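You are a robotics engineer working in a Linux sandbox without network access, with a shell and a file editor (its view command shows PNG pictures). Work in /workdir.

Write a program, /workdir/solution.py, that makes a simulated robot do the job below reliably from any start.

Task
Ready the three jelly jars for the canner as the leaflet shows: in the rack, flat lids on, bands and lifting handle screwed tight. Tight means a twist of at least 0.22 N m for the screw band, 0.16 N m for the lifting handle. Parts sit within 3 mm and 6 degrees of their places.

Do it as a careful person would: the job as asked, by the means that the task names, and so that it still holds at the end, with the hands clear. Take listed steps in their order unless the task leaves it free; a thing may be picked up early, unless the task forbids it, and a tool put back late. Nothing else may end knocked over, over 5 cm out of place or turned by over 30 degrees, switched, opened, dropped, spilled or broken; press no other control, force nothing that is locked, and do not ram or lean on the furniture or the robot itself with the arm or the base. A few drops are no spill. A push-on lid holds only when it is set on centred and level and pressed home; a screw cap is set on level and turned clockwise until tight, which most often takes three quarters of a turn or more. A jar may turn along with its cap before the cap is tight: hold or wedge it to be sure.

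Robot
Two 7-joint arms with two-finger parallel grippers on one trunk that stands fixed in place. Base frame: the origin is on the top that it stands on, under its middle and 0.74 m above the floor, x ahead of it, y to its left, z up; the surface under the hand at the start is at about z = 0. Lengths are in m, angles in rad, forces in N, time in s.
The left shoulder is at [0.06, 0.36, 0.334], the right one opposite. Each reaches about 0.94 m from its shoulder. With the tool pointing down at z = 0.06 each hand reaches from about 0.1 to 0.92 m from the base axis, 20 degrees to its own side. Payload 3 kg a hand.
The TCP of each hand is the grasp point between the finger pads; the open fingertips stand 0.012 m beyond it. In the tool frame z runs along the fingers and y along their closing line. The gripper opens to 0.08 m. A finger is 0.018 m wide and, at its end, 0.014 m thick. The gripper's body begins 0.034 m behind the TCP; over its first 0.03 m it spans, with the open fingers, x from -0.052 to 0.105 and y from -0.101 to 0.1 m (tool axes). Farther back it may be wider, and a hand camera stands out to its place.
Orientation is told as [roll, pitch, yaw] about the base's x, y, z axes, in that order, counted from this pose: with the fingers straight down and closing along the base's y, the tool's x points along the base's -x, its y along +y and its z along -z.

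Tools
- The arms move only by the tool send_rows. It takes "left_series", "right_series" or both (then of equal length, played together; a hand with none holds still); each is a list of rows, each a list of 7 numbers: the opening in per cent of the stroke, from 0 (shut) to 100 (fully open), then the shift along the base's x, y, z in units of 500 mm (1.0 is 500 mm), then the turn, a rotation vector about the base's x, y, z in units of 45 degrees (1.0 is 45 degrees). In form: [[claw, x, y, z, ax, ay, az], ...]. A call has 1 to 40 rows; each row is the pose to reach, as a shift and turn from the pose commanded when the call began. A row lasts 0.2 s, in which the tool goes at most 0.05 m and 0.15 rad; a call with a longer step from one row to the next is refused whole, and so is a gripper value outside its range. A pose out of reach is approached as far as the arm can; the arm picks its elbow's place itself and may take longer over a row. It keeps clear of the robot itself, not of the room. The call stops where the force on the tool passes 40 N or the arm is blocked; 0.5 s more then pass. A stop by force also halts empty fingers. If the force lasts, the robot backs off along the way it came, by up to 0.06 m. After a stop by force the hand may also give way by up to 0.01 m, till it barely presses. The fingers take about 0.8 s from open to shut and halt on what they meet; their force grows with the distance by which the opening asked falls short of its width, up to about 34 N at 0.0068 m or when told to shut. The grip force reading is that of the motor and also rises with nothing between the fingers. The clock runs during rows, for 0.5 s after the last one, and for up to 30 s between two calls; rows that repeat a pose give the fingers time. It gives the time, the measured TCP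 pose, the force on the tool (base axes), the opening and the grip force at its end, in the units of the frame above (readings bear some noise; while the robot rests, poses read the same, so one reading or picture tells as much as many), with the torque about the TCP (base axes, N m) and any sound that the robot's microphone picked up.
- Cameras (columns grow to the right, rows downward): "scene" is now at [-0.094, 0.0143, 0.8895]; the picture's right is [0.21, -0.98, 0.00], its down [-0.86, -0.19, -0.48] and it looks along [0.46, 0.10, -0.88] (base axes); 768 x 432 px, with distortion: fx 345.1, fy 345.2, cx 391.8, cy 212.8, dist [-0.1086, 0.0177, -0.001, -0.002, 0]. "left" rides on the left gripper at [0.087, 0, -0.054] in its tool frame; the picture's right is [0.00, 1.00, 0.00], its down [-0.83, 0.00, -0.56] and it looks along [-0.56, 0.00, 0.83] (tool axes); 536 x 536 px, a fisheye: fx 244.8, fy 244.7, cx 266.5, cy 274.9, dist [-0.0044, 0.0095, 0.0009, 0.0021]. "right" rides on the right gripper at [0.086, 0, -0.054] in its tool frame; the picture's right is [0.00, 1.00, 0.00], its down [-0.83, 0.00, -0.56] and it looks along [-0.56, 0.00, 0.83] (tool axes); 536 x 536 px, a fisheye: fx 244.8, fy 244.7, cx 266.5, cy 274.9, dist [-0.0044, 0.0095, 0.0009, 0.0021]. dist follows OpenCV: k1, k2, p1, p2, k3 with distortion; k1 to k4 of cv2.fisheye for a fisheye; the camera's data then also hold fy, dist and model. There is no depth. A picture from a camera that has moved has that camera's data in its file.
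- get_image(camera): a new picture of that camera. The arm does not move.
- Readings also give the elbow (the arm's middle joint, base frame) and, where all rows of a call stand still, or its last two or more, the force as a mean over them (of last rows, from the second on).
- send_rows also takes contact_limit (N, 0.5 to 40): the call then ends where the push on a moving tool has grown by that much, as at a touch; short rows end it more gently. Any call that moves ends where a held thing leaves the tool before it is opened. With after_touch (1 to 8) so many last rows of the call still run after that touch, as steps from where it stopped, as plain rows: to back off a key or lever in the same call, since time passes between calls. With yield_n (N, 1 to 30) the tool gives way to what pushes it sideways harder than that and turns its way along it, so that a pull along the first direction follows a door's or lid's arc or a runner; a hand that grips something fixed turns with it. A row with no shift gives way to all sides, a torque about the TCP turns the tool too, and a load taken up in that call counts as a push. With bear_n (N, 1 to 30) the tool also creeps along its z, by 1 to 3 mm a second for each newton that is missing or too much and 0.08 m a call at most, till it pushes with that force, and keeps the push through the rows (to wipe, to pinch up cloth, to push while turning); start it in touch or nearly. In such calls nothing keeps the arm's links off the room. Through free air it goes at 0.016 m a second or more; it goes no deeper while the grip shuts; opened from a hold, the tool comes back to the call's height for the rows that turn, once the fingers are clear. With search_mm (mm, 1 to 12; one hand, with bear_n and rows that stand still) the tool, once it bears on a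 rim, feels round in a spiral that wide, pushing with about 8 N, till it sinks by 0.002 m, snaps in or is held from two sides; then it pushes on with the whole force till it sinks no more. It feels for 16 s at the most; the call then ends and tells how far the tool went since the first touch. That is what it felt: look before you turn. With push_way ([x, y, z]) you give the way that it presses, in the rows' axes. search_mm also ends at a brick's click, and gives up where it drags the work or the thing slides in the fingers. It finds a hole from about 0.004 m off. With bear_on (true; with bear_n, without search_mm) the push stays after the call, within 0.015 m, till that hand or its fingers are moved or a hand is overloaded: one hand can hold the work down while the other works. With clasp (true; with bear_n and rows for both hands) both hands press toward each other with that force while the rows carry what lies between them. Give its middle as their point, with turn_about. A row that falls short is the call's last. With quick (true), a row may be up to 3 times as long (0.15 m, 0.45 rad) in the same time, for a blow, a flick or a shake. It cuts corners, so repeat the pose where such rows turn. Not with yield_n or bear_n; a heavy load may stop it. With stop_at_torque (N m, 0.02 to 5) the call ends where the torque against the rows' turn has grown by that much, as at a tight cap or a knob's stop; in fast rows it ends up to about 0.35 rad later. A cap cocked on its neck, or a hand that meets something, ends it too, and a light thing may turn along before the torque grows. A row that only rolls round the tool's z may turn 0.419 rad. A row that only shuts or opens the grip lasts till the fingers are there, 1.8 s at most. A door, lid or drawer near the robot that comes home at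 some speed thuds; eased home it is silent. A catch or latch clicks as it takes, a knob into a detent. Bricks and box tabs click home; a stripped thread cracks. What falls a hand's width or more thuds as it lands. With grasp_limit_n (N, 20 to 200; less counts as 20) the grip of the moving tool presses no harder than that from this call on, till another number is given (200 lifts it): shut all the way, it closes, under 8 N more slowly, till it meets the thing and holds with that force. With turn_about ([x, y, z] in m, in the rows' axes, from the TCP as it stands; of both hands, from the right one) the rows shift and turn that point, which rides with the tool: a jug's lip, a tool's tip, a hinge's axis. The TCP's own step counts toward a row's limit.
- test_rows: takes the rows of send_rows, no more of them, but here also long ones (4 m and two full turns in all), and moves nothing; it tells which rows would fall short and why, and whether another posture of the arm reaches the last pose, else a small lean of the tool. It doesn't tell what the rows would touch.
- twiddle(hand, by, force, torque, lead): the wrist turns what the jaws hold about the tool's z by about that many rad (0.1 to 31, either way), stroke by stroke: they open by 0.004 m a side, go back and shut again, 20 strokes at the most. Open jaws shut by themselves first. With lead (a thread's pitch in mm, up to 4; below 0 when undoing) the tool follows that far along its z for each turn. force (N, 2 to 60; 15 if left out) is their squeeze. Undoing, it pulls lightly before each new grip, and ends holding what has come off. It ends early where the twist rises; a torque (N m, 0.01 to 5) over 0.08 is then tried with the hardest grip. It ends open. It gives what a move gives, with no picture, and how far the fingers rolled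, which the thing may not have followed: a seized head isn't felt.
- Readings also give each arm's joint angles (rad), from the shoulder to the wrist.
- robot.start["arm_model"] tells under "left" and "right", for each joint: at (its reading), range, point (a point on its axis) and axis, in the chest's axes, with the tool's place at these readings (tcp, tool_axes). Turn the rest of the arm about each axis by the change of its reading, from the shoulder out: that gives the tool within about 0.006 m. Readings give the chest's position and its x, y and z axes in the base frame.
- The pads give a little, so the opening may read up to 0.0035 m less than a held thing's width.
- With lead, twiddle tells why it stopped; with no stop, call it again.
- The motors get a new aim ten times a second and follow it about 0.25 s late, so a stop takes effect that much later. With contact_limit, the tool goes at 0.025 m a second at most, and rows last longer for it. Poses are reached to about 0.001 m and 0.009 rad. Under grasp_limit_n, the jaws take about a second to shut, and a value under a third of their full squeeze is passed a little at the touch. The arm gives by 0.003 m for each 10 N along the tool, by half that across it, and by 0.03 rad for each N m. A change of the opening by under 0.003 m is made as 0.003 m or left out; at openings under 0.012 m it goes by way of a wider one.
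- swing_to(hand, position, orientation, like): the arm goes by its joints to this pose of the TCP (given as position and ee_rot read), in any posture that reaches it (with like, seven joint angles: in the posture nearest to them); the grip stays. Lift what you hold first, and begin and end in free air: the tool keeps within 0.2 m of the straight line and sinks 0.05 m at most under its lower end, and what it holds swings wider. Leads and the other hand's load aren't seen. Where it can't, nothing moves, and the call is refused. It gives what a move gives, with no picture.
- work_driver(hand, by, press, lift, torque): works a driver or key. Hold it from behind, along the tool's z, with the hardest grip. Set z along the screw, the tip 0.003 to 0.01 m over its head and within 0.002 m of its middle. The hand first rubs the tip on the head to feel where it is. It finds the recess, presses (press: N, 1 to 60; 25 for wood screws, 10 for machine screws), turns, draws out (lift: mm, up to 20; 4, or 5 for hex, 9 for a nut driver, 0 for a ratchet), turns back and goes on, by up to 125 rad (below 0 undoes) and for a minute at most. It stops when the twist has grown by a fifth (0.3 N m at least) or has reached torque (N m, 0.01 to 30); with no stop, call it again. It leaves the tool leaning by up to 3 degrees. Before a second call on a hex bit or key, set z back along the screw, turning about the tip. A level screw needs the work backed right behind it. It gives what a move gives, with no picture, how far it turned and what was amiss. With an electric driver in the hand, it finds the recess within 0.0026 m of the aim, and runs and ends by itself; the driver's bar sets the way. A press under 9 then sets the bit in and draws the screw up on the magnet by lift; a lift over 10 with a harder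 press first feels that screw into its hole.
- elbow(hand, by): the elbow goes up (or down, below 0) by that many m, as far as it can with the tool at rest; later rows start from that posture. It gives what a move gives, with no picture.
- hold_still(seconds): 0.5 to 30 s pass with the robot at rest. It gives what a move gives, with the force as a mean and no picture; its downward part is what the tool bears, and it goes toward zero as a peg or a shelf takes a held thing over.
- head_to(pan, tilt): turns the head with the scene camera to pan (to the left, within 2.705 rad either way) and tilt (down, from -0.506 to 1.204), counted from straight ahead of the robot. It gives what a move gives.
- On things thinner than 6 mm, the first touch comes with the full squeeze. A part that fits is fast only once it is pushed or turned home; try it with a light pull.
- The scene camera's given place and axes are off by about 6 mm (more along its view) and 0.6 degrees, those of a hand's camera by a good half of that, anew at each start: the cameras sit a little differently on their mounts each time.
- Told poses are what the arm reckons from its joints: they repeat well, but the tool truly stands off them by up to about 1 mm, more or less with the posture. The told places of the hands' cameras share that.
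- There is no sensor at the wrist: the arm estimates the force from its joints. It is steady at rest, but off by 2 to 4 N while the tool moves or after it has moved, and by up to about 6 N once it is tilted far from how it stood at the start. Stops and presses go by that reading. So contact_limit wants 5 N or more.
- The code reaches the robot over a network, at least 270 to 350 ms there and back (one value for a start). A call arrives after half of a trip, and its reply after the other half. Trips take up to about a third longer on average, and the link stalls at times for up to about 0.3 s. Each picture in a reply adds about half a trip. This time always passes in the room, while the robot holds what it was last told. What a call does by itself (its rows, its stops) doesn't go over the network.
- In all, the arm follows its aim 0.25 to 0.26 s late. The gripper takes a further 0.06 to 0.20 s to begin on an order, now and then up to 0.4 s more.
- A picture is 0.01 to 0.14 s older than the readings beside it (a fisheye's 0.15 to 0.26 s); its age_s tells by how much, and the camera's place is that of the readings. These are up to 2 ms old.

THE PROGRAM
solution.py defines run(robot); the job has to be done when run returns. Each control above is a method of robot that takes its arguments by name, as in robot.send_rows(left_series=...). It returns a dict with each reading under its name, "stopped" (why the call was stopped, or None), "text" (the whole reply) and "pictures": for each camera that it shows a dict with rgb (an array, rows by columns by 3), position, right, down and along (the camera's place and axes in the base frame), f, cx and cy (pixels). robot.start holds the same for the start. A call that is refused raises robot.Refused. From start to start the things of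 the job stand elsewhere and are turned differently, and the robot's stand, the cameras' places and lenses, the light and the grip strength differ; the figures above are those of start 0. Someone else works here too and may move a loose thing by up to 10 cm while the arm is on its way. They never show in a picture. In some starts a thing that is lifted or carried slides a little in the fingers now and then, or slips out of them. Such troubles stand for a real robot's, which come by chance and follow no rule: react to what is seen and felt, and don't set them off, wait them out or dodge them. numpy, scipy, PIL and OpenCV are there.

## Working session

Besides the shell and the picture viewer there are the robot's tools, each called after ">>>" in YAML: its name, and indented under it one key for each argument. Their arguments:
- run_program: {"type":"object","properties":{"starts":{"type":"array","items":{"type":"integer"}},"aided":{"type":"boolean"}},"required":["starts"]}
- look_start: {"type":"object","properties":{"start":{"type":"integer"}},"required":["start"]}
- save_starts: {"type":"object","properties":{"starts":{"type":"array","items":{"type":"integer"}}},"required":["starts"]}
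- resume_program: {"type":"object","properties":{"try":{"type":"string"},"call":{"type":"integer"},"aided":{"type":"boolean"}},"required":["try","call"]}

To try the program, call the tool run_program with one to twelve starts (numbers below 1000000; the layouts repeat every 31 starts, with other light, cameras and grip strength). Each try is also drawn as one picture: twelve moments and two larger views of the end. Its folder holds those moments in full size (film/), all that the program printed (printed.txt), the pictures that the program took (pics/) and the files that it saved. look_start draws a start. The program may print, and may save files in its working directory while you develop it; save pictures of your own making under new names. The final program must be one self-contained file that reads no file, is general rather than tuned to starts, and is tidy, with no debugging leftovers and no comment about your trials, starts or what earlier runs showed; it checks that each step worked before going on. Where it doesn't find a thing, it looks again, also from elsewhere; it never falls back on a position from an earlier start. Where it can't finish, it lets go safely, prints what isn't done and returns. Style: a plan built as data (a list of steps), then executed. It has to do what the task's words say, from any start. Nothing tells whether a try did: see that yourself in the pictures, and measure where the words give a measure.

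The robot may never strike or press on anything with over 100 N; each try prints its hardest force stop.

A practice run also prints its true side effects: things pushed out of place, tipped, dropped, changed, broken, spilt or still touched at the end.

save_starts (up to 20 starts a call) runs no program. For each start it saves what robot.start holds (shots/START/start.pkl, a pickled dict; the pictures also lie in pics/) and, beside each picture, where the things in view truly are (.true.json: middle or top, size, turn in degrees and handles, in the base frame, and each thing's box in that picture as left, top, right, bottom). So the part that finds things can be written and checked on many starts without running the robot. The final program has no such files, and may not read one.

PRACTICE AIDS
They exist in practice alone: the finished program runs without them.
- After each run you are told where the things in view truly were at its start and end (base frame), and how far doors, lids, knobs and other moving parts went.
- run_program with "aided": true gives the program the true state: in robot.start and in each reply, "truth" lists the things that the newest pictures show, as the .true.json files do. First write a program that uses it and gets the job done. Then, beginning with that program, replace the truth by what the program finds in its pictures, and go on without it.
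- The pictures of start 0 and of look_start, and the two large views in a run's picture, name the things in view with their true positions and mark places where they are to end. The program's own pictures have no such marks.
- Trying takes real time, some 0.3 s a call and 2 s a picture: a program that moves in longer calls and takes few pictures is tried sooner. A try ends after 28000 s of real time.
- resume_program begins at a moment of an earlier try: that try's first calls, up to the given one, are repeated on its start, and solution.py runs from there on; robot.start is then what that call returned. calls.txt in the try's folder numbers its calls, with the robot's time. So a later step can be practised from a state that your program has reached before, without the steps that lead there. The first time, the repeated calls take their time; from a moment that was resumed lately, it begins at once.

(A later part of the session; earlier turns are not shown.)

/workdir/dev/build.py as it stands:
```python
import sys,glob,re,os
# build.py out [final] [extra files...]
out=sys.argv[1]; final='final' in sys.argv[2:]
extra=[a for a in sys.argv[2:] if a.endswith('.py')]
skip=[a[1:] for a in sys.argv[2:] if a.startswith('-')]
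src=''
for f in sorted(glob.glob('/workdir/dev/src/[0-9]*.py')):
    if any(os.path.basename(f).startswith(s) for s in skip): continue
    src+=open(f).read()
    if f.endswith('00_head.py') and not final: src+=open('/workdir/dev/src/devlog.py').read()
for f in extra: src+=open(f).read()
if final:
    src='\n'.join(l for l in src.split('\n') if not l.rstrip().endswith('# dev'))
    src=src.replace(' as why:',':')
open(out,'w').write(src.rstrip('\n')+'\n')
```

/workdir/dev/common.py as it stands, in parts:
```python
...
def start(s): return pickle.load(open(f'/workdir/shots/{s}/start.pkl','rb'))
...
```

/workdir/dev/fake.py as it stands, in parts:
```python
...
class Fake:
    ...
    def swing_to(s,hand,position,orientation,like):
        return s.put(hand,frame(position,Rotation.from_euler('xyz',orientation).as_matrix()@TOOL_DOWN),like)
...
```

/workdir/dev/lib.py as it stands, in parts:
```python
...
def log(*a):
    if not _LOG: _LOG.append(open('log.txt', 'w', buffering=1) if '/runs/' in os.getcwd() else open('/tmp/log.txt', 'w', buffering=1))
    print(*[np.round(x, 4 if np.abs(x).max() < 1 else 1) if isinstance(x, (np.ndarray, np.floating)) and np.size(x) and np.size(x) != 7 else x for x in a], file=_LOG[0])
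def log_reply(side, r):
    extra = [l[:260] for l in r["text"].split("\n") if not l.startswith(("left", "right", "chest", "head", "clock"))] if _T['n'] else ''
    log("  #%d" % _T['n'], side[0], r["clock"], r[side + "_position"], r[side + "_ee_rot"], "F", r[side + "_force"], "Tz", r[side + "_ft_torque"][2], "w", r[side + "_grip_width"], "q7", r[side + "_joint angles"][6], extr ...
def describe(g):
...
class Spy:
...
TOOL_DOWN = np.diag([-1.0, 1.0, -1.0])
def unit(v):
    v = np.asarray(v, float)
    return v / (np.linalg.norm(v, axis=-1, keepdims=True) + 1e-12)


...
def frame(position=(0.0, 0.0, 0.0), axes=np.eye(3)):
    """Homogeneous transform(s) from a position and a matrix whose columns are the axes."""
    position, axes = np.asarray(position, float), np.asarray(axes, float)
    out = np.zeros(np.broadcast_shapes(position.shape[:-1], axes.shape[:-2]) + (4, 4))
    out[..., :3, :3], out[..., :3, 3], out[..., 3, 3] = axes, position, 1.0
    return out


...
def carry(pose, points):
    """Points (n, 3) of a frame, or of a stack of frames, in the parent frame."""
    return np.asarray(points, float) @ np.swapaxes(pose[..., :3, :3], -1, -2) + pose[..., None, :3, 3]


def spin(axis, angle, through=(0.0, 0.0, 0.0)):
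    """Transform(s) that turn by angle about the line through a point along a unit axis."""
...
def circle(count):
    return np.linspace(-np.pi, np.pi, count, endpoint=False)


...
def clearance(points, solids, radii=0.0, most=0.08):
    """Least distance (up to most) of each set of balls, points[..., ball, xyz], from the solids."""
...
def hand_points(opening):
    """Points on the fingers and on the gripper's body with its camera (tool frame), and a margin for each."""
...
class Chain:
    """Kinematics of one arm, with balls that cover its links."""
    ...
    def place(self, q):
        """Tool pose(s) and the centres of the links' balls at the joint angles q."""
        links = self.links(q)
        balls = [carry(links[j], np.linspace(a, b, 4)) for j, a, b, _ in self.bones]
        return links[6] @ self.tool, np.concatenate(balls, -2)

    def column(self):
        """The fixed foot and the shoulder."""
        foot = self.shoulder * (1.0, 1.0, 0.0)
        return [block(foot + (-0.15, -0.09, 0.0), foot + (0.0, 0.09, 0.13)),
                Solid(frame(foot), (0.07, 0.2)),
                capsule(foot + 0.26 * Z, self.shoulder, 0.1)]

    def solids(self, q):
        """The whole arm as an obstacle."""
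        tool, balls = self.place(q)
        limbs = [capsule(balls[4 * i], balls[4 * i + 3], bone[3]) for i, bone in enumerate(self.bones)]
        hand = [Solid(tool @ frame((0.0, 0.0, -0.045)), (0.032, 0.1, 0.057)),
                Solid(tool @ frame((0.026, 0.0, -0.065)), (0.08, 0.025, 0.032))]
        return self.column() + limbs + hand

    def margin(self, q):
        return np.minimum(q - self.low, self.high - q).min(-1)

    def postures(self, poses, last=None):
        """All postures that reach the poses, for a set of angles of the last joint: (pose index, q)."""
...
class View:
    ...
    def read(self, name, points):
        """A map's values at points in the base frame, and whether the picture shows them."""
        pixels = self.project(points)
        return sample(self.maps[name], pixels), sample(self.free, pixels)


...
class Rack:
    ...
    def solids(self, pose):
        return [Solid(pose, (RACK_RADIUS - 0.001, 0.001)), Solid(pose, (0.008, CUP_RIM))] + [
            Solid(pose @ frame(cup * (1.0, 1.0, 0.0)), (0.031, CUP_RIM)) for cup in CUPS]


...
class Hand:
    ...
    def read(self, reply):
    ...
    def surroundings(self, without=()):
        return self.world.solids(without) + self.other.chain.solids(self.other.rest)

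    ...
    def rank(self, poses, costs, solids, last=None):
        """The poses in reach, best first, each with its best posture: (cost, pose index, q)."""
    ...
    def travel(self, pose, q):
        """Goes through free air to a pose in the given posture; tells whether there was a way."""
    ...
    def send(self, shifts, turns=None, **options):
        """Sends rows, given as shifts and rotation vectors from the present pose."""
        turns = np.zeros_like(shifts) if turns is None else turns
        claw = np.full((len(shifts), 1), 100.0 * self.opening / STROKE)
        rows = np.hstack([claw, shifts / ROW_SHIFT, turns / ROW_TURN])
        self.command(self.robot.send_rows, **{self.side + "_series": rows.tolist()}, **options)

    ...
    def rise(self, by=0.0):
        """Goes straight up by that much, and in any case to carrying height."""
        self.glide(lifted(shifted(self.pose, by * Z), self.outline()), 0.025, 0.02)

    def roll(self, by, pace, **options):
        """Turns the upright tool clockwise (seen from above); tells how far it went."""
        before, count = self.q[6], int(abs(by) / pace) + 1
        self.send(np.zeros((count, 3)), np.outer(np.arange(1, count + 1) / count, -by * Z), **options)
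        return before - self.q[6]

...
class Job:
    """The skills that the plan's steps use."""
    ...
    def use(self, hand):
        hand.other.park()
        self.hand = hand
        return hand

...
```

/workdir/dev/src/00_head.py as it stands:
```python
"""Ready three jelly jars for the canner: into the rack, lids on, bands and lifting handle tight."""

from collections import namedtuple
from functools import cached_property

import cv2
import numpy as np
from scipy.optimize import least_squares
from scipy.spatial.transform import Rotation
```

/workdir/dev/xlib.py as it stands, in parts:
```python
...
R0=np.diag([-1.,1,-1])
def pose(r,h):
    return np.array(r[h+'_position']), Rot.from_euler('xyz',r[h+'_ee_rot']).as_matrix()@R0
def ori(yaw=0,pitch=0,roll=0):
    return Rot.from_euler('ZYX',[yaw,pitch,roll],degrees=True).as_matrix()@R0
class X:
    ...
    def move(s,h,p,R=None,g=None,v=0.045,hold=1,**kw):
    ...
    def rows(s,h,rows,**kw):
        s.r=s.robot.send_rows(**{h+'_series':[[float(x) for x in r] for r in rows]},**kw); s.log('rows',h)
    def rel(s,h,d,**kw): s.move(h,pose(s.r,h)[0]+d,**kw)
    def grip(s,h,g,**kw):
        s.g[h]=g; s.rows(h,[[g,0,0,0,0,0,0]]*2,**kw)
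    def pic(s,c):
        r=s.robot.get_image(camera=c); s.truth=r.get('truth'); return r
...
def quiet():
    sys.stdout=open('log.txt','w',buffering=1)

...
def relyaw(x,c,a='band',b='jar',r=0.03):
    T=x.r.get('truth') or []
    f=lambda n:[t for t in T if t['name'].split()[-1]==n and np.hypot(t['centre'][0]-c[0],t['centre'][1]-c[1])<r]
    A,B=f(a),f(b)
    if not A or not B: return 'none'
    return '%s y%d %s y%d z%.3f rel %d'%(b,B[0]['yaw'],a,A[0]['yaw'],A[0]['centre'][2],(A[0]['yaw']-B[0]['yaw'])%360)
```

```bash
cd /workdir; cp solution.py dev/solution_020.py; cat > solution.py <<'EOF'
import sys; sys.path.insert(0,'/workdir/dev')
from xlib import *
import warnings; warnings.simplefilter('ignore')
def run(robot):
    quiet()
    x=X(robot); x.g['right']=0; x.log=lambda *a:None
    c=[0.36,0.0]
    def turn(a,n,g=0,**kw):
        z=pose(x.r,'right')[1][:,2]
        x.rows('right',[[g,0,0,0,*(z*a*(i+1)/n/(np.pi/4))] for i in range(n)],**kw)
        r=x.r; print(a,kw,'yaw',r['right_ee_rot'][2],'TzR',r['right_ft_torque'][2],'TzL',r['left_ft_torque'][2],relyaw(x,c),'STOP' if r['stopped'] else '')
    x.rel('right',[0,0,0.1]); x.move('right',[*c,0.3],ori(30)); x.pic('right')
    RL=np.array([[0,0,-1],[1,0,0],[0,-1,0]],float).T
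    e=Rot.from_matrix(RL@R0.T).as_euler('xyz')
    x.r=robot.swing_to(hand='left',position=[0.36,0.12,0.25],orientation=[float(v) for v in e])
    x.move('left',[0.36,0.002,0.25],RL,g=100); x.grip('left',0); x.pic('left')
    for i in range(24): turn(0.02,1)
    print('undo')
    for i in range(14): turn(-0.035,1)
    for T in (0.18,0.22,0.3,0.4,0.5):
        turn(0.6,40,stop_at_torque=T)
        turn(0,3)
        print('undo')
        for i in range(3): turn(-0.02,1)
        turn(-0.3,4)
EOF
```

```text
(no output)
```

>>> resume_program:
  try: "011_start0"
  call: 170
  aided: true

```text
start 0: the program ran to its end; ended at 368 s after 75 calls; force stops 0; side effects: cj jar3 is still touched; cj band3 is still touched; picture: runs/021_start0/film.png
truly, at the start (base frame, m): canning rack middle [0.352, 0.09, 0.013], turned -90.0 degrees; currant jelly jar middle [0.192, 0.352, 0.031], turned -110.0 degrees; flat lid middle [0.26, -0.117, 0.029], turned -89.0 degrees; currant jelly jar middle [0.323, 0.295, 0.043], turned -170.0 degrees; flat lid middle [0.348, -0.116, 0.029], turned -89.0 degrees; currant jelly jar middle [0.419, 0.275, 0.043], turned -93.0 degrees; flat lid middle [0.436, -0.114, 0.029], turned -89.0 degrees; lifting handle middle [0.497, 0.271, 0.072], turned -93.0 degrees; screw band middle [0.224, -0.202, 0.02], turned -104.0 degrees; screw band middle [0.321, -0.21, 0.02], turned 9.0 degrees; screw band middle [0.473, -0.187, 0.02], turned 169.0 degrees; yellow t-shirt middle [0.537, -0.385, 0.006], its own corners (two of the hem, then the upper outer ends) [[0.371, -0.509, 0.002], [0.703, -0.509, 0.002], [0.605, -0.406, 0.005], [0.468, -0.401, 0.005]], the middle of its top edge [0.537, -0.485, 0.006], 51% lying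 open; canning leaflet middle [0.638, 0.119, 0.133], turned -91.0 degrees; lid board middle [0.349, -0.159, 0.014], turned -89.0 degrees; jar board middle [0.367, 0.278, 0.02], turned -93.0 degrees
truly, at the end (base frame, m): canning rack middle [0.355, 0.092, 0.013], turned -90.0 degrees; currant jelly jar middle [0.192, 0.352, 0.031], turned -110.0 degrees; flat lid middle [0.26, -0.117, 0.029], turned -89.0 degrees; currant jelly jar middle [0.33, 0.046, 0.034], turned -169.0 degrees; flat lid middle [0.33, 0.046, 0.065], turned -88.0 degrees; currant jelly jar middle [0.358, -0.002, 0.266], turned -103.0 degrees; flat lid middle [0.357, -0.003, 0.297], turned -98.0 degrees; screw band middle [0.224, -0.202, 0.02], turned -104.0 degrees; screw band middle [0.321, -0.21, 0.02], turned 9.0 degrees; screw band middle [0.358, -0.003, 0.294], turned 69.0 degrees; lid board middle [0.349, -0.159, 0.014], turned -89.0 degrees; canning leaflet middle [0.638, 0.119, 0.133], turned -91.0 degrees; jar board middle [0.367, 0.278, 0.02], turned -93.0 degrees
```

```bash
cd /workdir; cut -c1-170 runs/021_start0/log.txt
```

```text
0.02 {} yaw 0.506 TzR -0.06 TzL -0.15 jar y-103 band y88 z0.295 rel 191 
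0.02 {} yaw 0.489 TzR -0.06 TzL -0.19 jar y-103 band y87 z0.295 rel 190 
0.02 {} yaw 0.466 TzR -0.1 TzL -0.15 jar y-103 band y86 z0.295 rel 189 
0.02 {} yaw 0.449 TzR -0.1 TzL -0.08 jar y-103 band y85 z0.295 rel 188 
0.02 {} yaw 0.426 TzR 0.0 TzL -0.09 jar y-103 band y83 z0.295 rel 186 
0.02 {} yaw 0.408 TzR -0.08 TzL -0.11 jar y-103 band y82 z0.295 rel 185 
0.02 {} yaw 0.386 TzR -0.11 TzL -0.11 jar y-103 band y81 z0.295 rel 184 
0.02 {} yaw 0.368 TzR -0.04 TzL -0.04 jar y-103 band y80 z0.295 rel 183 
0.02 {} yaw 0.346 TzR -0.13 TzL -0.14 jar y-103 band y78 z0.295 rel 181 
0.02 {} yaw 0.328 TzR 0.0 TzL -0.17 jar y-103 band y77 z0.295 rel 180 
0.02 {} yaw 0.306 TzR 0.02 TzL -0.2 jar y-103 band y76 z0.295 rel 179 
0.02 {} yaw 0.285 TzR -0.01 TzL -0.28 jar y-103 band y75 z0.295 rel 178 
0.02 {} yaw 0.265 TzR -0.09 TzL -0.27 jar y-103 band y74 z0.295 rel 177 
0.02 {} yaw 0.248 TzR 0.03 TzL -0.25 jar y-103 band y73 z0.295 rel 176 
0.02 {} yaw 0.223 TzR -0.05 TzL -0.22 jar y-103 band y71 z0.295 rel 174 
0.02 {} yaw 0.206 TzR -0.05 TzL -0.08 jar y-103 band y70 z0.295 rel 173 
0.02 {} yaw 0.187 TzR 0.03 TzL -0.16 jar y-103 band y69 z0.295 rel 172 
0.02 {} yaw 0.166 TzR -0.06 TzL -0.22 jar y-103 band y68 z0.295 rel 171 
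0.02 {} yaw 0.149 TzR -0.11 TzL -0.24 jar y-103 band y67 z0.295 rel 170 
0.02 {} yaw 0.129 TzR 0.06 TzL -0.42 jar y-103 band y66 z0.295 rel 169 
0.02 {} yaw 0.106 TzR 0.04 TzL -0.36 jar y-104 band y65 z0.295 rel 169 
0.02 {} yaw 0.091 TzR 0.11 TzL -0.5 jar y-104 band y64 z0.295 rel 168 
0.02 {} yaw 0.073 TzR 0.33 TzL -0.61 jar y-104 band y63 z0.295 rel 167 
0.02 {} yaw 0.061 TzR 0.44 TzL -0.68 jar y-104 band y62 z0.295 rel 166 
undo
-0.035 {} yaw 0.075 TzR -0.03 TzL -0.07 jar y-103 band y63 z0.295 rel 166 
-0.035 {} yaw 0.103 TzR -0.22 TzL 0.11 jar y-103 band y64 z0.295 rel 167 
-0.035 {} yaw 0.145 TzR -0.19 TzL -0.04 jar y-103 band y67 z0.295 rel 170 
-0.035 {} yaw 0.182 TzR -0.16 TzL -0.02 jar y-103 band y69 z0.295 rel 172 
-0.035 {} yaw 0.214 TzR 0.04 TzL 0.01 jar y-103 band y71 z0.295 rel 174 
-0.035 {} yaw 0.251 TzR 0.0 TzL 0.04 jar y-103 band y73 z0.295 rel 176 
-0.035 {} yaw 0.287 TzR -0.2 TzL -0.02 jar y-103 band y75 z0.295 rel 178 
-0.035 {} yaw 0.317 TzR 0.02 TzL -0.13 jar y-103 band y77 z0.295 rel 180 
-0.035 {} yaw 0.36 TzR -0.11 TzL -0.11 jar y-103 band y79 z0.295 rel 182 
-0.035 {} yaw 0.389 TzR -0.22 TzL -0.17 jar y-103 band y81 z0.295 rel 184 
-0.035 {} yaw 0.427 TzR -0.3 TzL -0.16 jar y-103 band y83 z0.295 rel 186 
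-0.035 {} yaw 0.461 TzR -0.11 TzL -0.07 jar y-103 band y85 z0.295 rel 188 
-0.035 {} yaw 0.499 TzR -0.09 TzL -0.19 jar y-103 band y87 z0.295 rel 190 
-0.035 {} yaw 0.531 TzR 0.06 TzL -0.13 jar y-103 band y89 z0.295 rel 192 
0.6 {'stop_at_torque': 0.18} yaw 0.08 TzR 0.01 TzL -0.39 jar y-104 band y63 z0.295 rel 167 STOP
0 {} yaw 0.08 TzR -0.06 TzL -0.32 jar y-104 band y63 z0.295 rel 167 
undo
-0.02 {} yaw 0.099 TzR -0.15 TzL -0.12 jar y-103 band y64 z0.295 rel 167 
-0.02 {} yaw 0.124 TzR -0.17 TzL -0.24 jar y-104 band y65 z0.295 rel 169 
-0.02 {} yaw 0.138 TzR -0.16 TzL -0.28 jar y-104 band y66 z0.295 rel 170 
-0.3 {} yaw 0.436 TzR -0.09 TzL -0.29 jar y-104 band y83 z0.295 rel 187 
0.6 {'stop_at_torque': 0.22} yaw 0.098 TzR -0.1 TzL -0.24 jar y-104 band y64 z0.295 rel 168 STOP
0 {} yaw 0.105 TzR -0.18 TzL -0.13 jar y-104 band y64 z0.295 rel 168 
undo
-0.02 {} yaw 0.122 TzR -0.36 TzL -0.05 jar y-104 band y65 z0.295 rel 169 
-0.02 {} yaw 0.143 TzR -0.19 TzL -0.1 jar y-104 band y66 z0.295 rel 170 
-0.02 {} yaw 0.164 TzR -0.17 TzL -0.21 jar y-104 band y68 z0.295 rel 172 
-0.3 {} yaw 0.461 TzR -0.07 TzL -0.26 jar y-104 band y85 z0.295 rel 189 
0.6 {'stop_at_torque': 0.3} yaw 0.021 TzR 0.06 TzL -0.43 jar y-105 band y59 z0.295 rel 164 STOP
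0 {} yaw 0.022 TzR -0.07 TzL -0.38 jar y-105 band y59 z0.295 rel 164 
undo
-0.02 {} yaw 0.042 TzR -0.49 TzL 0.12 jar y-104 band y61 z0.294 rel 165 
-0.02 {} yaw 0.062 TzR -0.31 TzL 0.03 jar y-105 band y62 z0.295 rel 167 
-0.02 {} yaw 0.086 TzR -0.32 TzL -0.04 jar y-105 band y63 z0.295 rel 168 
-0.3 {} yaw 0.388 TzR 0.08 TzL -0.07 jar y-105 band y80 z0.295 rel 185 
0.6 {'stop_at_torque': 0.4} yaw -0.08 TzR 0.17 TzL -0.45 jar y-106 band y54 z0.294 rel 160 STOP
0 {} yaw -0.074 TzR 0.17 TzL -0.38 jar y-106 band y54 z0.295 rel 160 
undo
-0.02 {} yaw -0.061 TzR -0.37 TzL 0.06 jar y-105 band y55 z0.295 rel 160 
-0.02 {} yaw -0.035 TzR -0.78 TzL 0.57 jar y-105 band y55 z0.294 rel 160 
-0.02 {} yaw -0.023 TzR -0.8 TzL 0.68 jar y-105 band y56 z0.295 rel 161 
-0.3 {} yaw 0.274 TzR -0.45 TzL 0.15 jar y-105 band y56 z0.294 rel 161 
0.6 {'stop_at_torque': 0.5} yaw 0.248 TzR -0.03 TzL -0.44 jar y-106 band y54 z0.294 rel 160 STOP
0 {} yaw 0.25 TzR -0.3 TzL -0.16 jar y-106 band y54 z0.294 rel 160 
undo
-0.02 {} yaw 0.258 TzR -0.55 TzL 0.02 jar y-106 band y54 z0.294 rel 160 
-0.02 {} yaw 0.288 TzR -0.47 TzL 0.02 jar y-106 band y55 z0.294 rel 161 
-0.02 {} yaw 0.304 TzR -0.46 TzL 0.11 jar y-106 band y55 z0.294 rel 161 
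-0.3 {} yaw 0.62 TzR -0.09 TzL -0.2 jar y-103 band y69 z0.294 rel 172 
```

```bash
cd /workdir; for r in 019_start0 019_start6 020_start0 020_start15 020_start24 020_start6; do echo "== $r"; head -3000 runs/$r/log.txt | grep -n -B4 "TROUBLE.*refused" | grep -v "option\|found\|ERR\|^--" | cut -c1-200 | awk '!s[substr($0,index($0," "))]++' | head -22; done
```

```text
== 019_start0
== 019_start6
== 020_start0
283-  #87 r 170.8 [0.4109, -0.1436, 0.307] [-0.004, 0.265, 3.101] F [-1.4, -0.5, 1.5] Tz 0.01 w 0.0738 q7 -2.351 
284-route right [0.211  0.3561 0.1075] [ 0.68  1.25  1.05  1.2  -0.75  1.25 -1.66] 1
285-  #88 r 173.2 [0.3441, 0.1655, 0.2028] [0.199, 0.115, -2.829] F [0.0, 0.4, 0.4] Tz -0.06 w 0.0738 q7 -2.0 
== 020_start15
476-route left [0.44 0.24 0.34] [-0.09 -0.5   0.37  2.52  0.19  1.1  -1.43] None
477-route left [0.44 0.24 0.34] [-0.21 -0.52  0.48  2.51  0.26  1.12  0.09] None
478-route left [0.44 0.24 0.34] [-0.33 -0.55  0.57  2.51  0.32  1.13  1.61] 2
521-     hold (-1.4 0.0 8.5 p7.8 r0.0) sighted (2.2 0.0 5.3 p8.7 r-1.4) 0.55
523-  #210 r 397.3 [0.2587, -0.4428, 0.1016] [0.0, 0.134, -2.358] F [1.0, -0.9, -1.9] Tz -0.12 w 0.0546 q7 -1.93 ['stops so far: 2, the hardest at 40 N']
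524-route right [ 0.3265 -0.0671  0.1366] [ 0.72 -0.01  0.13  2.66 -0.1   0.62 -0.38] 1
526-  #211 r 398.9 [0.2586, -0.443, 0.1111] [0.0, 0.134, -2.358] F [1.1, -1.3, -2.6] Tz -0.16 w 0.0546 q7 -1.854 ['stops so far: 2, the hardest at 40 N']
527-route right [ 0.3017 -0.6019  0.1079] [-0.55  0.06 -0.2   2.64 -0.1   0.83 -0.14] 1
529-  #212 r 401.7 [0.2585, -0.4434, 0.1211] [0.0, 0.134, -2.36] F [0.8, 0.1, -1.5] Tz -0.17 w 0.0546 q7 -1.791 ['stops so far: 2, the hardest at 40 N']
532-  #213 r 404.6 [0.2584, -0.4432, 0.1313] [0.0, 0.134, -2.358] F [0.5, -1.0, -2.1] Tz -0.05 w 0.0546 q7 -1.742 ['stops so far: 2, the hardest at 40 N']
535-  #214 r 407.3 [0.2583, -0.4433, 0.1412] [0.0, 0.134, -2.358] F [-0.1, -0.9, -1.9] Tz -0.08 w 0.0546 q7 -1.702 ['stops so far: 2, the hardest at 40 N']
536-route right [ 0.2998 -0.601   0.1011] [-0.72 -0.04 -0.08  2.87 -0.38  0.37 -0.96] 1
538-  #215 r 410.1 [0.2582, -0.4432, 0.1509] [0.0, 0.134, -2.358] F [-0.4, -0.9, -2.2] Tz -0.09 w 0.0546 q7 -1.67 ['stops so far: 2, the hardest at 40 N']
539-route right [ 0.2999 -0.6007  0.1011] [-0.4  -0.03 -0.39  2.83  0.05  0.47  0.21] 1
== 020_start24
579-  #244 l 496.7 [0.4398, 0.2405, 0.3402] [-0.003, -0.002, 0.0] F [1.7, -0.2, 0.2] Tz -0.03 w 0.0695 q7 0.089 ['stops so far: 6, the hardest at 40 N']
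580-  #245 r 498.1 [0.4404, -0.5602, 0.3401] [-0.003, 0.0, -0.002] F [0.2, -0.7, -1.3] Tz -0.06 w 0.0762 q7 -0.489 ['stops so far: 6, the hardest at 40 N']
581-route right [ 0.2356 -0.4558  0.0985] [-1.13  0.05  0.2   2.87 -2.56 -0.32  0.79] 1
582-  #246 r 500.9 [0.4161, -0.6613, 0.2244] [-0.646, 0.056, 0.276] F [-0.3, -2.2, -1.5] Tz 0.11 w 0.0762 q7 0.164 ['stops so far: 6, the hardest at 40 N']
615-route right [ 0.2348 -0.4541  0.0985] [-1.16  0.03  0.2   2.9  -2.49 -0.31 -2.36] 1
616-  #254 r 517.6 [0.3764, -0.5668, 0.1362] [0.433, 0.002, -2.924] F [0.2, -2.1, -3.1] Tz 0.07 w 0.0762 q7 -2.745 ['stops so far: 6, the hardest at 40 N']
647-route right [ 0.2313 -0.4571  0.0989] [-1.55  0.06  0.45  2.92 -2.4  -0.33 -2.59] 2
648-  #263 r 538.1 [0.3634, -0.5989, 0.1565] [0.463, -0.005, -2.953] F [0.1, -1.9, -1.4] Tz 0.07 w 0.0762 q7 -2.876 ['stops so far: 6, the hardest at 40 N']
683-route right [ 0.2346 -0.454   0.0985] [-1.21  0.03  0.25  2.89 -2.5  -0.31 -2.36] 1
684-  #272 r 560.6 [0.3777, -0.5631, 0.1354] [0.426, -0.028, -2.892] F [0.6, -1.4, -1.7] Tz 0.09 w 0.0762 q7 -2.82 ['stops so far: 6, the hardest at 40 N']
713-route right [ 0.231  -0.4575  0.0989] [-1.6   0.07  0.5   2.92 -2.4  -0.33 -2.59] 2
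714-  #281 r 580.4 [0.4107, -0.6385, 0.196] [0.445, 0.049, -3.133] F [-0.1, -1.5, -2.2] Tz 0.05 w 0.0762 q7 -3.011 ['stops so far: 6, the hardest at 40 N']
715-  #282 r 582.5 [0.3925, -0.6672, 0.1958] [0.543, 0.136, -2.626] F [0.3, -1.0, -1.6] Tz 0.05 w 0.0762 q7 -2.862 ['stops so far: 6, the hardest at 40 N']
747-route right [ 0.2312 -0.4577  0.0989] [-1.62  0.07  0.52  2.92 -2.4  -0.33 -2.59] 2
748-  #291 r 602.9 [0.3919, -0.662, 0.1974] [0.433, 0.091, 2.997] F [-0.1, -0.6, -1.3] Tz 0.06 w 0.0762 q7 -2.93 ['stops so far: 6, the hardest at 40 N']
749-  #292 r 605.0 [0.3836, -0.6785, 0.1955] [0.534, 0.153, -2.696] F [-0.4, 0.0, -0.9] Tz 0.14 w 0.0762 q7 -2.873 ['stops so far: 6, the hardest at 40 N']
785-route right [ 0.2314 -0.4574  0.0989] [-1.57  0.07  0.47  2.92 -2.4  -0.33 -2.59] 2
786-  #301 r 626.2 [0.3488, -0.618, 0.1538] [0.459, -0.011, -3.065] F [-0.2, -0.5, -1.4] Tz 0.03 w 0.0762 q7 -2.885 ['stops so far: 6, the hardest at 40 N']
== 020_start6
```

View /workdir/runs/020_start24/film.png

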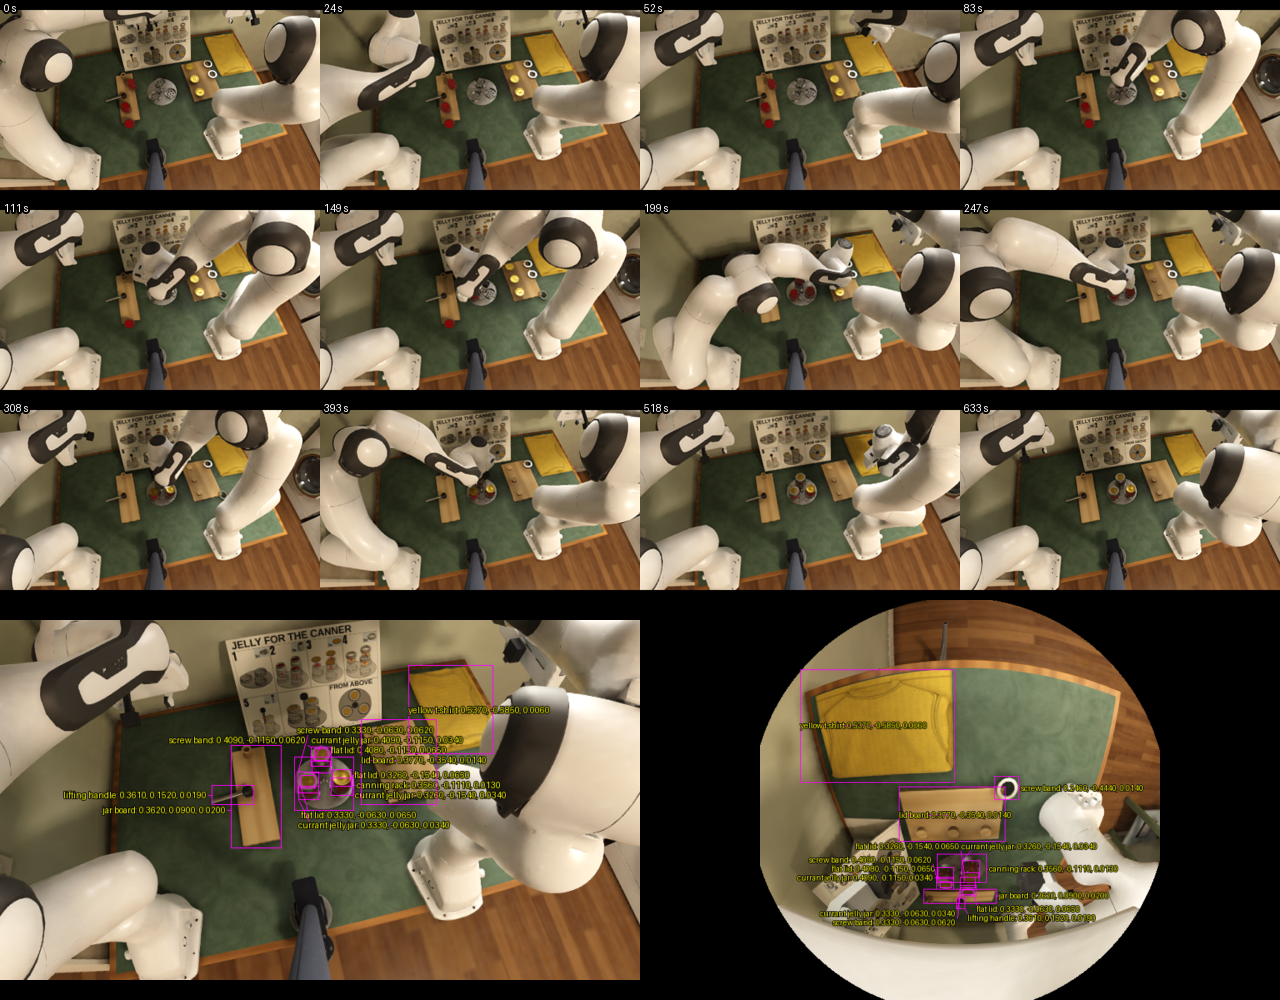

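```bash
cd /workdir; cat dev/common.py | head -40; cat dev/fake.py | head -70; head -3000 runs/020_start0/log.txt | sed -n '284,300p' | cut -c1-220; grep -n "TROUBLE\|route right" runs/020_start15/log.txt | sed -n '20,50p' | cut -c1-200
```

```text
import json,pickle,glob,numpy as np,cv2
def truth(s):
    th={}
    for c in ('scene','left','right'):
        for t in json.load(open(f'/workdir/shots/{s}/pics/000_{c}.true.json'))['things']:
            if 'centre' in t: th[(t['name'],tuple(t['centre']))]=t
    return [t for k,t in sorted(th.items())]
def start(s): return pickle.load(open(f'/workdir/shots/{s}/start.pkl','rb'))
class Cam:
    def __init__(s,d,rgb=None):
        s.p=np.array(d['position'],float); s.R=np.array([d['right'],d['down'],d['along']],float).T
        u,_,vt=np.linalg.svd(s.R); s.R=u@vt
        s.f=np.array([d['f'],d['fy']]); s.c=np.array([d['cx'],d['cy']]); s.k=np.array(d['dist'],float); s.fish=d['model']=='fisheye'
        s.rgb=d.get('rgb') if rgb is None else rgb
    def proj(s,P):
        q=(np.asarray(P,float)-s.p)@s.R
        if s.fish:
            r=np.hypot(q[...,0],q[...,1])+1e-12; t=np.arctan2(r,q[...,2]); t2=t*t
            td=t*(1+t2*(s.k[0]+t2*(s.k[1]+t2*(s.k[2]+t2*s.k[3]))))
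            return q[...,:2]*(td/r)[...,None]*s.f+s.c
        x=q[...,0]/q[...,2];y=q[...,1]/q[...,2];r2=x*x+y*y;k=s.k
        m=1+r2*(k[0]+r2*(k[1]+r2*k[4]))
        return np.stack([x*m+2*k[2]*x*y+k[3]*(r2+2*x*x),y*m+k[2]*(r2+2*y*y)+2*k[3]*x*y],-1)*s.f+s.c
def load(f):
    f=f[:-4] if f.endswith('.png') else f
    return Cam(json.load(open(f+'.json')),cv2.imread(f+'.png')[...,::-1].copy())
def ortho(cam,o,u,v,w,h,res,grid=0.01,gm=0.7):
    o,u,v=map(np.array,(o,u,v))
    a=(np.arange(int(w/res))+.5)*res-w/2; b=(np.arange(int(h/res))+.5)*res-h/2
    P=o+a[None,:,None]*u-b[:,None,None]*v
    uv=cam.proj(P).astype(np.float32)
    im=cv2.remap(cam.rgb[...,::-1],uv[...,0],uv[...,1],cv2.INTER_CUBIC)
    im=(255*(im/255.)**gm).astype(np.uint8)
    if grid:
        for i in range(-50,51):
            for j in range(-50,51):
                x=int((i*grid+w/2)/res);y=int((h/2-j*grid)/res)
                cv2.circle(im,(x,y),2 if i==0 or j==0 else 1,(0,255,255) if (i,j)!=(0,0) else (255,0,255),-1)
    return im
"""kinematic stand-in for the robot, for dry runs of the planner"""
import sys,time; sys.path.insert(0,'/workdir/dev'); sys.path.insert(0,'/workdir')
from common import *
import solution as S
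from solution import *
class Fake:
    class Refused(Exception): pass
    def __init__(s,n):
        s.start=start(n); s.start['truth']=truth(n); s.r=dict(s.start); s.r['text']=''; s.n=0
        s.C={h:Chain(s.start['arm_model'][h],np.array(s.start['chest position'])) for h in('left','right')}
    def put(s,h,T,q):
        s.r=dict(s.r); s.r[h+'_position']=T[:3,3].tolist(); s.r[h+'_ee_rot']=Rotation.from_matrix(T[:3,:3]@TOOL_DOWN).as_euler('xyz').tolist(); s.r[h+'_joint angles']=list(q); s.n+=1; return s.r
    def swing_to(s,hand,position,orientation,like):
        return s.put(hand,frame(position,Rotation.from_euler('xyz',orientation).as_matrix()@TOOL_DOWN),like)
    def send_rows(s,**k):
        h='left' if 'left_series' in k else 'right'; q=np.array(s.r[h+'_joint angles'])
        T0=frame(s.r[h+'_position'],Rotation.from_euler('xyz',s.r[h+'_ee_rot']).as_matrix()@TOOL_DOWN)
        for r in np.array(k[h+'_series']):
            T=frame(T0[:3,3]+r[1:4]*.5,Rotation.from_rotvec(r[4:]*np.pi/4).as_matrix()@T0[:3,:3])
            Q=s.C[h].postures(T[None],q[6]+np.linspace(-.6,.6,241))[1]
            if len(Q): q=Q[np.argmin(np.linalg.norm(Q-q,axis=1))]
            else: S.log('FAKE no ik')
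        s.r[h+'_grip_width']=r[0]*0.0008
        return s.put(h,T,q)
    def get_image(s,camera): return dict(pictures=s.start['pictures'],truth=s.start['truth'])
if __name__=='__main__':
    import os; os.chdir('/tmp')
    for n in map(int,sys.argv[1:]):
        t=time.time(); S.log('=====',n); f=Fake(n); S.run(f); print(n,f.n,round(time.time()-t,1))
route right [0.211  0.3561 0.1075] [ 0.68  1.25  1.05  1.2  -0.75  1.25 -1.66] 1
  #88 r 173.2 [0.3441, 0.1655, 0.2028] [0.199, 0.115, -2.829] F [0.0, 0.4, 0.4] Tz -0.06 w 0.0738 q7 -2.0 
TROUBLE the right arm refused a move: it found no way there; nothing moved
  #89 r 174.8 [0.3442, 0.1651, 0.2133] [0.197, 0.115, -2.829] F [-0.9, 0.3, 0.4] Tz -0.18 w 0.0738 q7 -2.011 
route right [ 0.44 -0.56  0.34] [-0.34 -0.37 -0.13  2.43 -0.05  1.07 -2.01] 1
  #90 r 177.4 [0.4393, -0.5604, 0.3402] [0.002, -0.004, 1.573] F [-0.3, 0.1, 0.8] Tz -0.11 w 0.0738 q7 -2.012 
route left [0.3241 0.3771 0.1658] [-0.71 -0.54  0.75  2.93  0.46  0.95 -3.41] 1
  #91 l 180.5 [0.3241, 0.3767, 0.1656] [-0.003, -0.263, -2.99] F [0.0, 2.7, 1.8] Tz -0.1 w 0.0801 q7 -3.365 
  #92 picture left
TROUBLE there is no place to look from
  #93 l 182.3 [0.3242, 0.3767, 0.1756] [-0.004, -0.262, -2.988] F [1.3, 1.3, -0.7] Tz -0.02 w 0.0801 q7 -3.365 
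route left [0.325  0.3724 0.1658] [-0.67 -0.52  0.73  2.93  0.44  0.94 -3.41] 1
  #94 l 183.5 [0.3248, 0.3719, 0.1653] [-0.003, -0.265, -3.028] F [0.9, 2.6, 1.9] Tz 0.0 w 0.0801 q7 -3.375 
  #95 picture left
TROUBLE there is no place to look from
  #96 l 185.2 [0.3248, 0.372, 0.176] [-0.003, -0.263, -3.026] F [-0.5, 2.2, -1.0] Tz -0.2 w 0.0801 q7 -3.379 
route left [0.3247 0.374  0.1658] [-0.69 -0.53  0.73  2.93  0.45  0.94 -3.41] 1
485:route right [ 0.2816 -0.4517  0.2035] [-0.31 -0.42 -0.01  2.83 -0.11  1.25 -0.14] 1
488:route right [ 0.3449 -0.5365  0.1611] [-0.58 -0.19  0.    2.75  0.09  0.83 -2.94] 1
491:route right [ 0.3838 -0.4588  0.1611] [-0.57 -0.18  0.3   2.73  0.03  0.84 -3.29] 1
511:route right [ 0.2516 -0.45    0.0981] [-0.83  0.05  0.07  2.83 -2.66 -0.3  -2.01] 1
524:route right [ 0.3265 -0.0671  0.1366] [ 0.72 -0.01  0.13  2.66 -0.1   0.62 -0.38] 1
525:TROUBLE the right arm refused a move: it found no way there; nothing moved
527:route right [ 0.3017 -0.6019  0.1079] [-0.55  0.06 -0.2   2.64 -0.1   0.83 -0.14] 1
528:TROUBLE the right arm refused a move: it found no way there; nothing moved
530:route right [ 0.3017 -0.6019  0.1079] [-0.55  0.06 -0.2   2.64 -0.1   0.83 -0.14] 1
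531:TROUBLE the right arm refused a move: it found no way there; nothing moved
533:route right [ 0.3017 -0.6019  0.1079] [-0.55  0.06 -0.2   2.64 -0.1   0.83 -0.14] 1
534:TROUBLE the right arm refused a move: it found no way there; nothing moved
536:route right [ 0.2998 -0.601   0.1011] [-0.72 -0.04 -0.08  2.87 -0.38  0.37 -0.96] 1
537:TROUBLE the right arm refused a move: it found no way there; nothing moved
539:route right [ 0.2999 -0.6007  0.1011] [-0.4  -0.03 -0.39  2.83  0.05  0.47  0.21] 1
540:TROUBLE the right arm refused a move: it found no way there; nothing moved
542:route right [ 0.3017 -0.6019  0.1079] [-0.55  0.06 -0.2   2.64 -0.1   0.83 -0.14] 1
543:route right [ 0.36 -0.56  0.34] [-0.52 -0.6  -0.06  2.62 -0.04  1.12 -2.13] 1
```

```bash
cd /workdir; python3 dev/build.py dev/lib.py; cat > /tmp/t.py <<'EOF'
import sys; sys.path.insert(0,'/workdir/dev')
from common import *
import lib as L
s=start(24); C={h:L.Chain(s['arm_model'][h],np.array(s['chest position'])) for h in('left','right')}
print(C['left'].low,C['left'].high); print(C['right'].low,C['right'].high)
def leg(h,a,b):
    q=np.linspace(a,b,41); T,balls=C[h].place(q); p=T[:,:3,3]
    d=L.unit(p[-1]-p[0]); off=np.linalg.norm((p-p[0])-np.outer((p-p[0])@d,d),axis=1).max()
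    o='left' if h=='right' else 'right'
    print(h,'from',p[0].round(3),'to',p[-1].round(3),'dev %.3f sink %.3f'%(off,min(p[0,2],p[-1,2])-p[:,2].min()),'minz %.3f'%p[:,2].min(),
      'othercol %.3f'%min(L.clearance(balls,C[o].column(),C[h].radii,0.3).min(),L.clearance(L.carry(T,L.hand_points(0.08)[0]),C[o].column(),0,0.3).min()),
      'owncol %.3f'%L.clearance(L.carry(T,L.hand_points(0.08)[0]),C[h].column(),0,0.3).min(),'mast %.3f'%L.clearance(balls,[L.MAST],C[h].radii,0.3).min())
a=np.array([-0.83,0.05,0.07,2.83,-2.66,-0.3,-2.01]); b=np.array([0.72,-0.01,0.13,2.66,-0.1,0.62,-0.38])
leg('right',a,b); leg('right',a,(a+b)/2); leg('right',(a+b)/2,b)
p=np.array([-0.51,-0.36,0.03,2.43,0.01,1.07,-0.49]); b=np.array([-1.13,0.05,0.2,2.87,-2.56,-0.32,0.79])
leg('right',p,b); leg('right',p,(p+b)/2); leg('right',(p+b)/2,b)
b=np.array([0.68,1.25,1.05,1.2,-0.75,1.25,-1.66])
T=L.frame([0.3441, 0.1655, 0.2028],L.Rotation.from_euler('xyz',[0.199, 0.115, -2.829]).as_matrix()@L.TOOL_DOWN)
Q=C['right'].postures(T[None],[-2.0])[1]; print(Q.round(2))
for q in Q: leg('right',q,b)
EOF
python3 /tmp/t.py; sed -n '505,526p' runs/020_start15/log.txt | cut -c1-200
```

```text
[-2.8623 -1.7279 -2.8623  0.1047 -2.8623 -0.576  -3.6477] [2.8623 1.7279 2.8623 3.0369 2.8623 3.1241 2.0769]
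[-2.8623 -1.7279 -2.8623  0.1047 -2.8623 -0.576  -3.6477] [2.8623 1.7279 2.8623 3.0369 2.8623 3.1241 2.0769]
right from [ 0.25  -0.447  0.097] to [ 0.324 -0.067  0.135] dev 0.170 sink 0.000 minz 0.097 othercol 0.300 owncol 0.021 mast 0.154
right from [ 0.25  -0.447  0.097] to [ 0.454 -0.289  0.122] dev 0.033 sink 0.000 minz 0.097 othercol 0.300 owncol 0.021 mast 0.242
right from [ 0.454 -0.289  0.122] to [ 0.324 -0.067  0.135] dev 0.040 sink 0.000 minz 0.122 othercol 0.300 owncol 0.191 mast 0.154
right from [ 0.442 -0.558  0.34 ] to [ 0.234 -0.453  0.098] dev 0.142 sink 0.000 minz 0.098 othercol 0.300 owncol 0.017 mast 0.182
right from [ 0.442 -0.558  0.34 ] to [ 0.417 -0.66   0.223] dev 0.042 sink 0.000 minz 0.223 othercol 0.300 owncol 0.235 mast 0.182
right from [ 0.417 -0.66   0.223] to [ 0.234 -0.453  0.098] dev 0.041 sink 0.000 minz 0.098 othercol 0.300 owncol 0.017 mast 0.214
[[-2.51 -0.39 -2.61  1.94 -0.5   1.   -2.  ]
 [ 0.63  0.39  0.53  1.94 -0.5   1.   -2.  ]]
right from [0.344 0.165 0.203] to [0.216 0.355 0.107] dev 1.197 sink 0.051 minz 0.056 othercol -0.052 owncol 0.300 mast -0.093
right from [0.344 0.166 0.203] to [0.216 0.355 0.107] dev 0.015 sink 0.000 minz 0.107 othercol 0.017 owncol 0.300 mast 0.150
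PLAN band [ 0.2585 -0.4431  0.0195] tilt 0 1
     option right pitch -8 h 0.009 open 0.076 cost 5.5 + 1.5
     option right pitch -8 h 0.009 open 0.067 cost 7.0 + 1.5
     option right pitch 8 h 0.009 open 0.076 cost 5.7 + 1.3
     option right pitch 8 h 0.009 open 0.067 cost 7.2 + 1.3
  #202 r 382.6 [0.3839, -0.4585, 0.1613] [0.0, -0.258, 2.988] F [-0.2, 0.6, -1.8] Tz -0.22 w 0.0756 q7 -3.279 ['stops so far: 2, the hardest at 40 N']
route right [ 0.2516 -0.45    0.0981] [-0.83  0.05  0.07  2.83 -2.66 -0.3  -2.01] 1
  #203 r 385.4 [0.4159, -0.5322, 0.1393] [0.445, 0.054, -2.878] F [0.3, -3.6, 1.3] Tz 0.08 w 0.0756 q7 -2.653 ['stops so far: 2, the hardest at 40 N']
  #204 r 388.3 [0.2517, -0.4505, 0.0985] [0.001, 0.143, -2.355] F [1.0, -0.8, -0.6] Tz -0.25 w 0.0756 q7 -2.039 ['stops so far: 2, the hardest at 40 N']
  #205 picture right
     near band [ 0.1187 -0.001 ] [ 0.0628 -0.0111  0.    ] [ 0.0567 -0.0029] 0.69
       ERR band [-1.4 -0.2 -0.5] tilt 0.0 true 0 [0.26, -0.443, 0.02] -55.0
  #206 r 390.3 [0.2532, -0.4481, 0.083] [-0.002, 0.142, -2.354] F [0.0, -0.7, 0.1] Tz -0.18 w 0.0756 q7 -2.147 ['stops so far: 2, the hardest at 40 N']
  #207 r 393.5 [0.2587, -0.4429, 0.0281] [0.0, 0.136, -2.358] F [0.7, -0.3, -0.5] Tz -0.11 w 0.0756 q7 -2.318 ['stops so far: 2, the hardest at 40 N']
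  #208 r 395.2 [0.2587, -0.443, 0.028] [0.0, 0.136, -2.358] F [0.5, -0.2, -0.3] Tz -0.12 w 0.0546 q7 -2.318 ['stops so far: 2, the hardest at 40 N']
  #209 picture right
     hold (-1.4 0.0 8.5 p7.8 r0.0) sighted (2.2 0.0 5.3 p8.7 r-1.4) 0.55
       ERR band by touch [-1.2 -0.9  0.4] tilt 0.0 true 0 [0.26, -0.443, 0.02] -55.0
  #210 r 397.3 [0.2587, -0.4428, 0.1016] [0.0, 0.134, -2.358] F [1.0, -0.9, -1.9] Tz -0.12 w 0.0546 q7 -1.93 ['stops so far: 2, the hardest at 40 N']
route right [ 0.3265 -0.0671  0.1366] [ 0.72 -0.01  0.13  2.66 -0.1   0.62 -0.38] 1
TROUBLE the right arm refused a move: it found no way there; nothing moved
  #211 r 398.9 [0.2586, -0.443, 0.1111] [0.0, 0.134, -2.358] F [1.1, -1.3, -2.6] Tz -0.16 w 0.0546 q7 -1.854 ['stops so far: 2, the hardest at 40 N']
```

```bash
cd /workdir; cat > solution.py <<'EOF'
import sys; sys.path.insert(0,'/workdir/dev')
from lib import *
import lib, pickle
def run(robot):
    robot=Spy(robot)
    job=Job(robot); L,R=job.hands; D=[]
    for h in job.hands:
        h.rise(max(0.37-h.pose[2,3],0)); h.rest=h.q
    def swing(h,q):
        g=h.chain.place(q)[0]
        try:
            h.read(robot.swing_to(hand=h.side,position=g[:3,3].tolist(),like=q.tolist(),orientation=Rotation.from_matrix(g[:3,:3]@TOOL_DOWN).as_euler('xyz').tolist())); return 'ok %.2f'%np.abs(h.q-q).max()
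        except robot.Refused as e: return str(e)
    for h in job.hands:
        job.use(h); s=1 if h is L else -1
        for p in ((0.35,0.09,0.2),(0.40,-0.11*s,0.2)):
            goals=frame(p,TOOL_DOWN)@spin(Z,circle(48))
            c,k,q=h.rank(goals,np.zeros(48),h.surroundings(),[1.7 if h is L else -3.3])[0]
            h.travel(goals[k],q); seq=[(h.q,h.pose)]
            for i in range(5):
                h.roll(0.95,0.2); seq.append((h.q,h.pose)); log('Q',h.q.round(2))
            h.roll(-4.75,0.38); seq.append((h.q,h.pose)); log('Q',h.q.round(2))
            h.roll(4.75,0.2); seq.append((h.q,h.pose)); log('Q',h.q.round(2))
            h.roll(-4.75,0.38); seq.append((h.q,h.pose)); log('Q',h.q.round(2))
            h.send(np.zeros((20,3))); seq.append((h.q,h.pose)); log('Q',h.q.round(2))
            D.append((h.side,seq))
    pickle.dump(D,open('rolls.pkl','wb'))
    log(robot.test_rows(right_series=[[100,-0.5,-0.5,-0.2,0,0,0]])['text'])
    h=R; job.use(R); rng=np.random.default_rng(0); S=[]
    home=np.array([-0.3,-0.1,0.0,2.5,0.0,0.7,-0.5]); swing(h,home)
    n=0
    while n<45:
        a=rng.uniform(-0.9,0.2); r=rng.uniform(0.17,0.26); z=rng.uniform(0.1,0.2)
        g=frame((0.06+r*np.cos(a),-0.36+r*np.sin(a),z))@spin(Z,a)@spin(Y,rng.uniform(0,0.6))@spin(Z,rng.uniform(-3.2,3.2))@frame(axes=TOOL_DOWN)
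        Q=h.chain.postures(g[None])[1]; Q=Q[(h.chain.margin(Q)>0.08)&(np.abs(Q[:,2])<0.5)]
        if not len(Q): continue
        q=Q[np.argmin(np.abs(Q[:,2]))]
        P=carry(g,hand_points(0.08)[0]); d=clearance(P,h.chain.column(),0,0.3); b=h.chain.place(q)[1]
        db=clearance(b[8:],h.chain.column(),h.chain.radii[8:],0.3)
        if min(d,db)>0.06 or min(d,db)<0.0 or P[:,2].min()<0.08: continue
        n+=1
        res=swing(h,(home+q)/2); res2=swing(h,q); back=swing(h,(home+q)/2); back2=swing(h,home)
        log('OWN hand %.3f arm %.3f'%(d,db),q.round(2),res,'|',res2,'|',back,'|',back2); S.append(('own',q,res2,back))
    home=np.array([0.9,0.2,0.1,2.0,0.0,0.9,-0.5]); swing(h,home); n=0
    while n<25:
        a=rng.uniform(-1.0,0.0); r=rng.uniform(0.14,0.26); z=rng.uniform(0.1,0.2)
        g=frame((0.06+r*np.cos(a),0.36+r*np.sin(a),z))@spin(Z,1.3)@spin(Y,-rng.uniform(0,0.3))@spin(Z,rng.uniform(-3.2,3.2))@frame(axes=TOOL_DOWN)
        Q=h.chain.postures(g[None])[1]; Q=Q[(h.chain.margin(Q)>0.08)&(np.abs(Q[:,2])<0.5)]
        if not len(Q): continue
        q=Q[np.argmin(np.abs(Q[:,2]))]; O=L.chain.solids(L.rest)
        P=carry(g,hand_points(0.08)[0]); d=clearance(P,O,0,0.3); b=h.chain.place(q)[1]
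        db=clearance(b,O,h.chain.radii,0.3)
        if min(d,db)>0.07 or min(d,db)<0.0 or P[:,2].min()<0.08: continue
        n+=1
        res2=swing(h,q); back=swing(h,home)
        log('OTHER hand %.3f arm %.3f'%(d,db),q.round(2),res2,'|',back); S.append(('other',q,res2,back))
    pickle.dump((S,L.rest),open('swings.pkl','wb'))
EOF
sed -i 's/"q7", r\[side + "_joint angles"\]\[6\]/"q", np.round(r[side + "_joint angles"], 2).tolist()/' dev/src/devlog.py; python3 dev/build.py dev/lib.py
```

```text
(no output)
```

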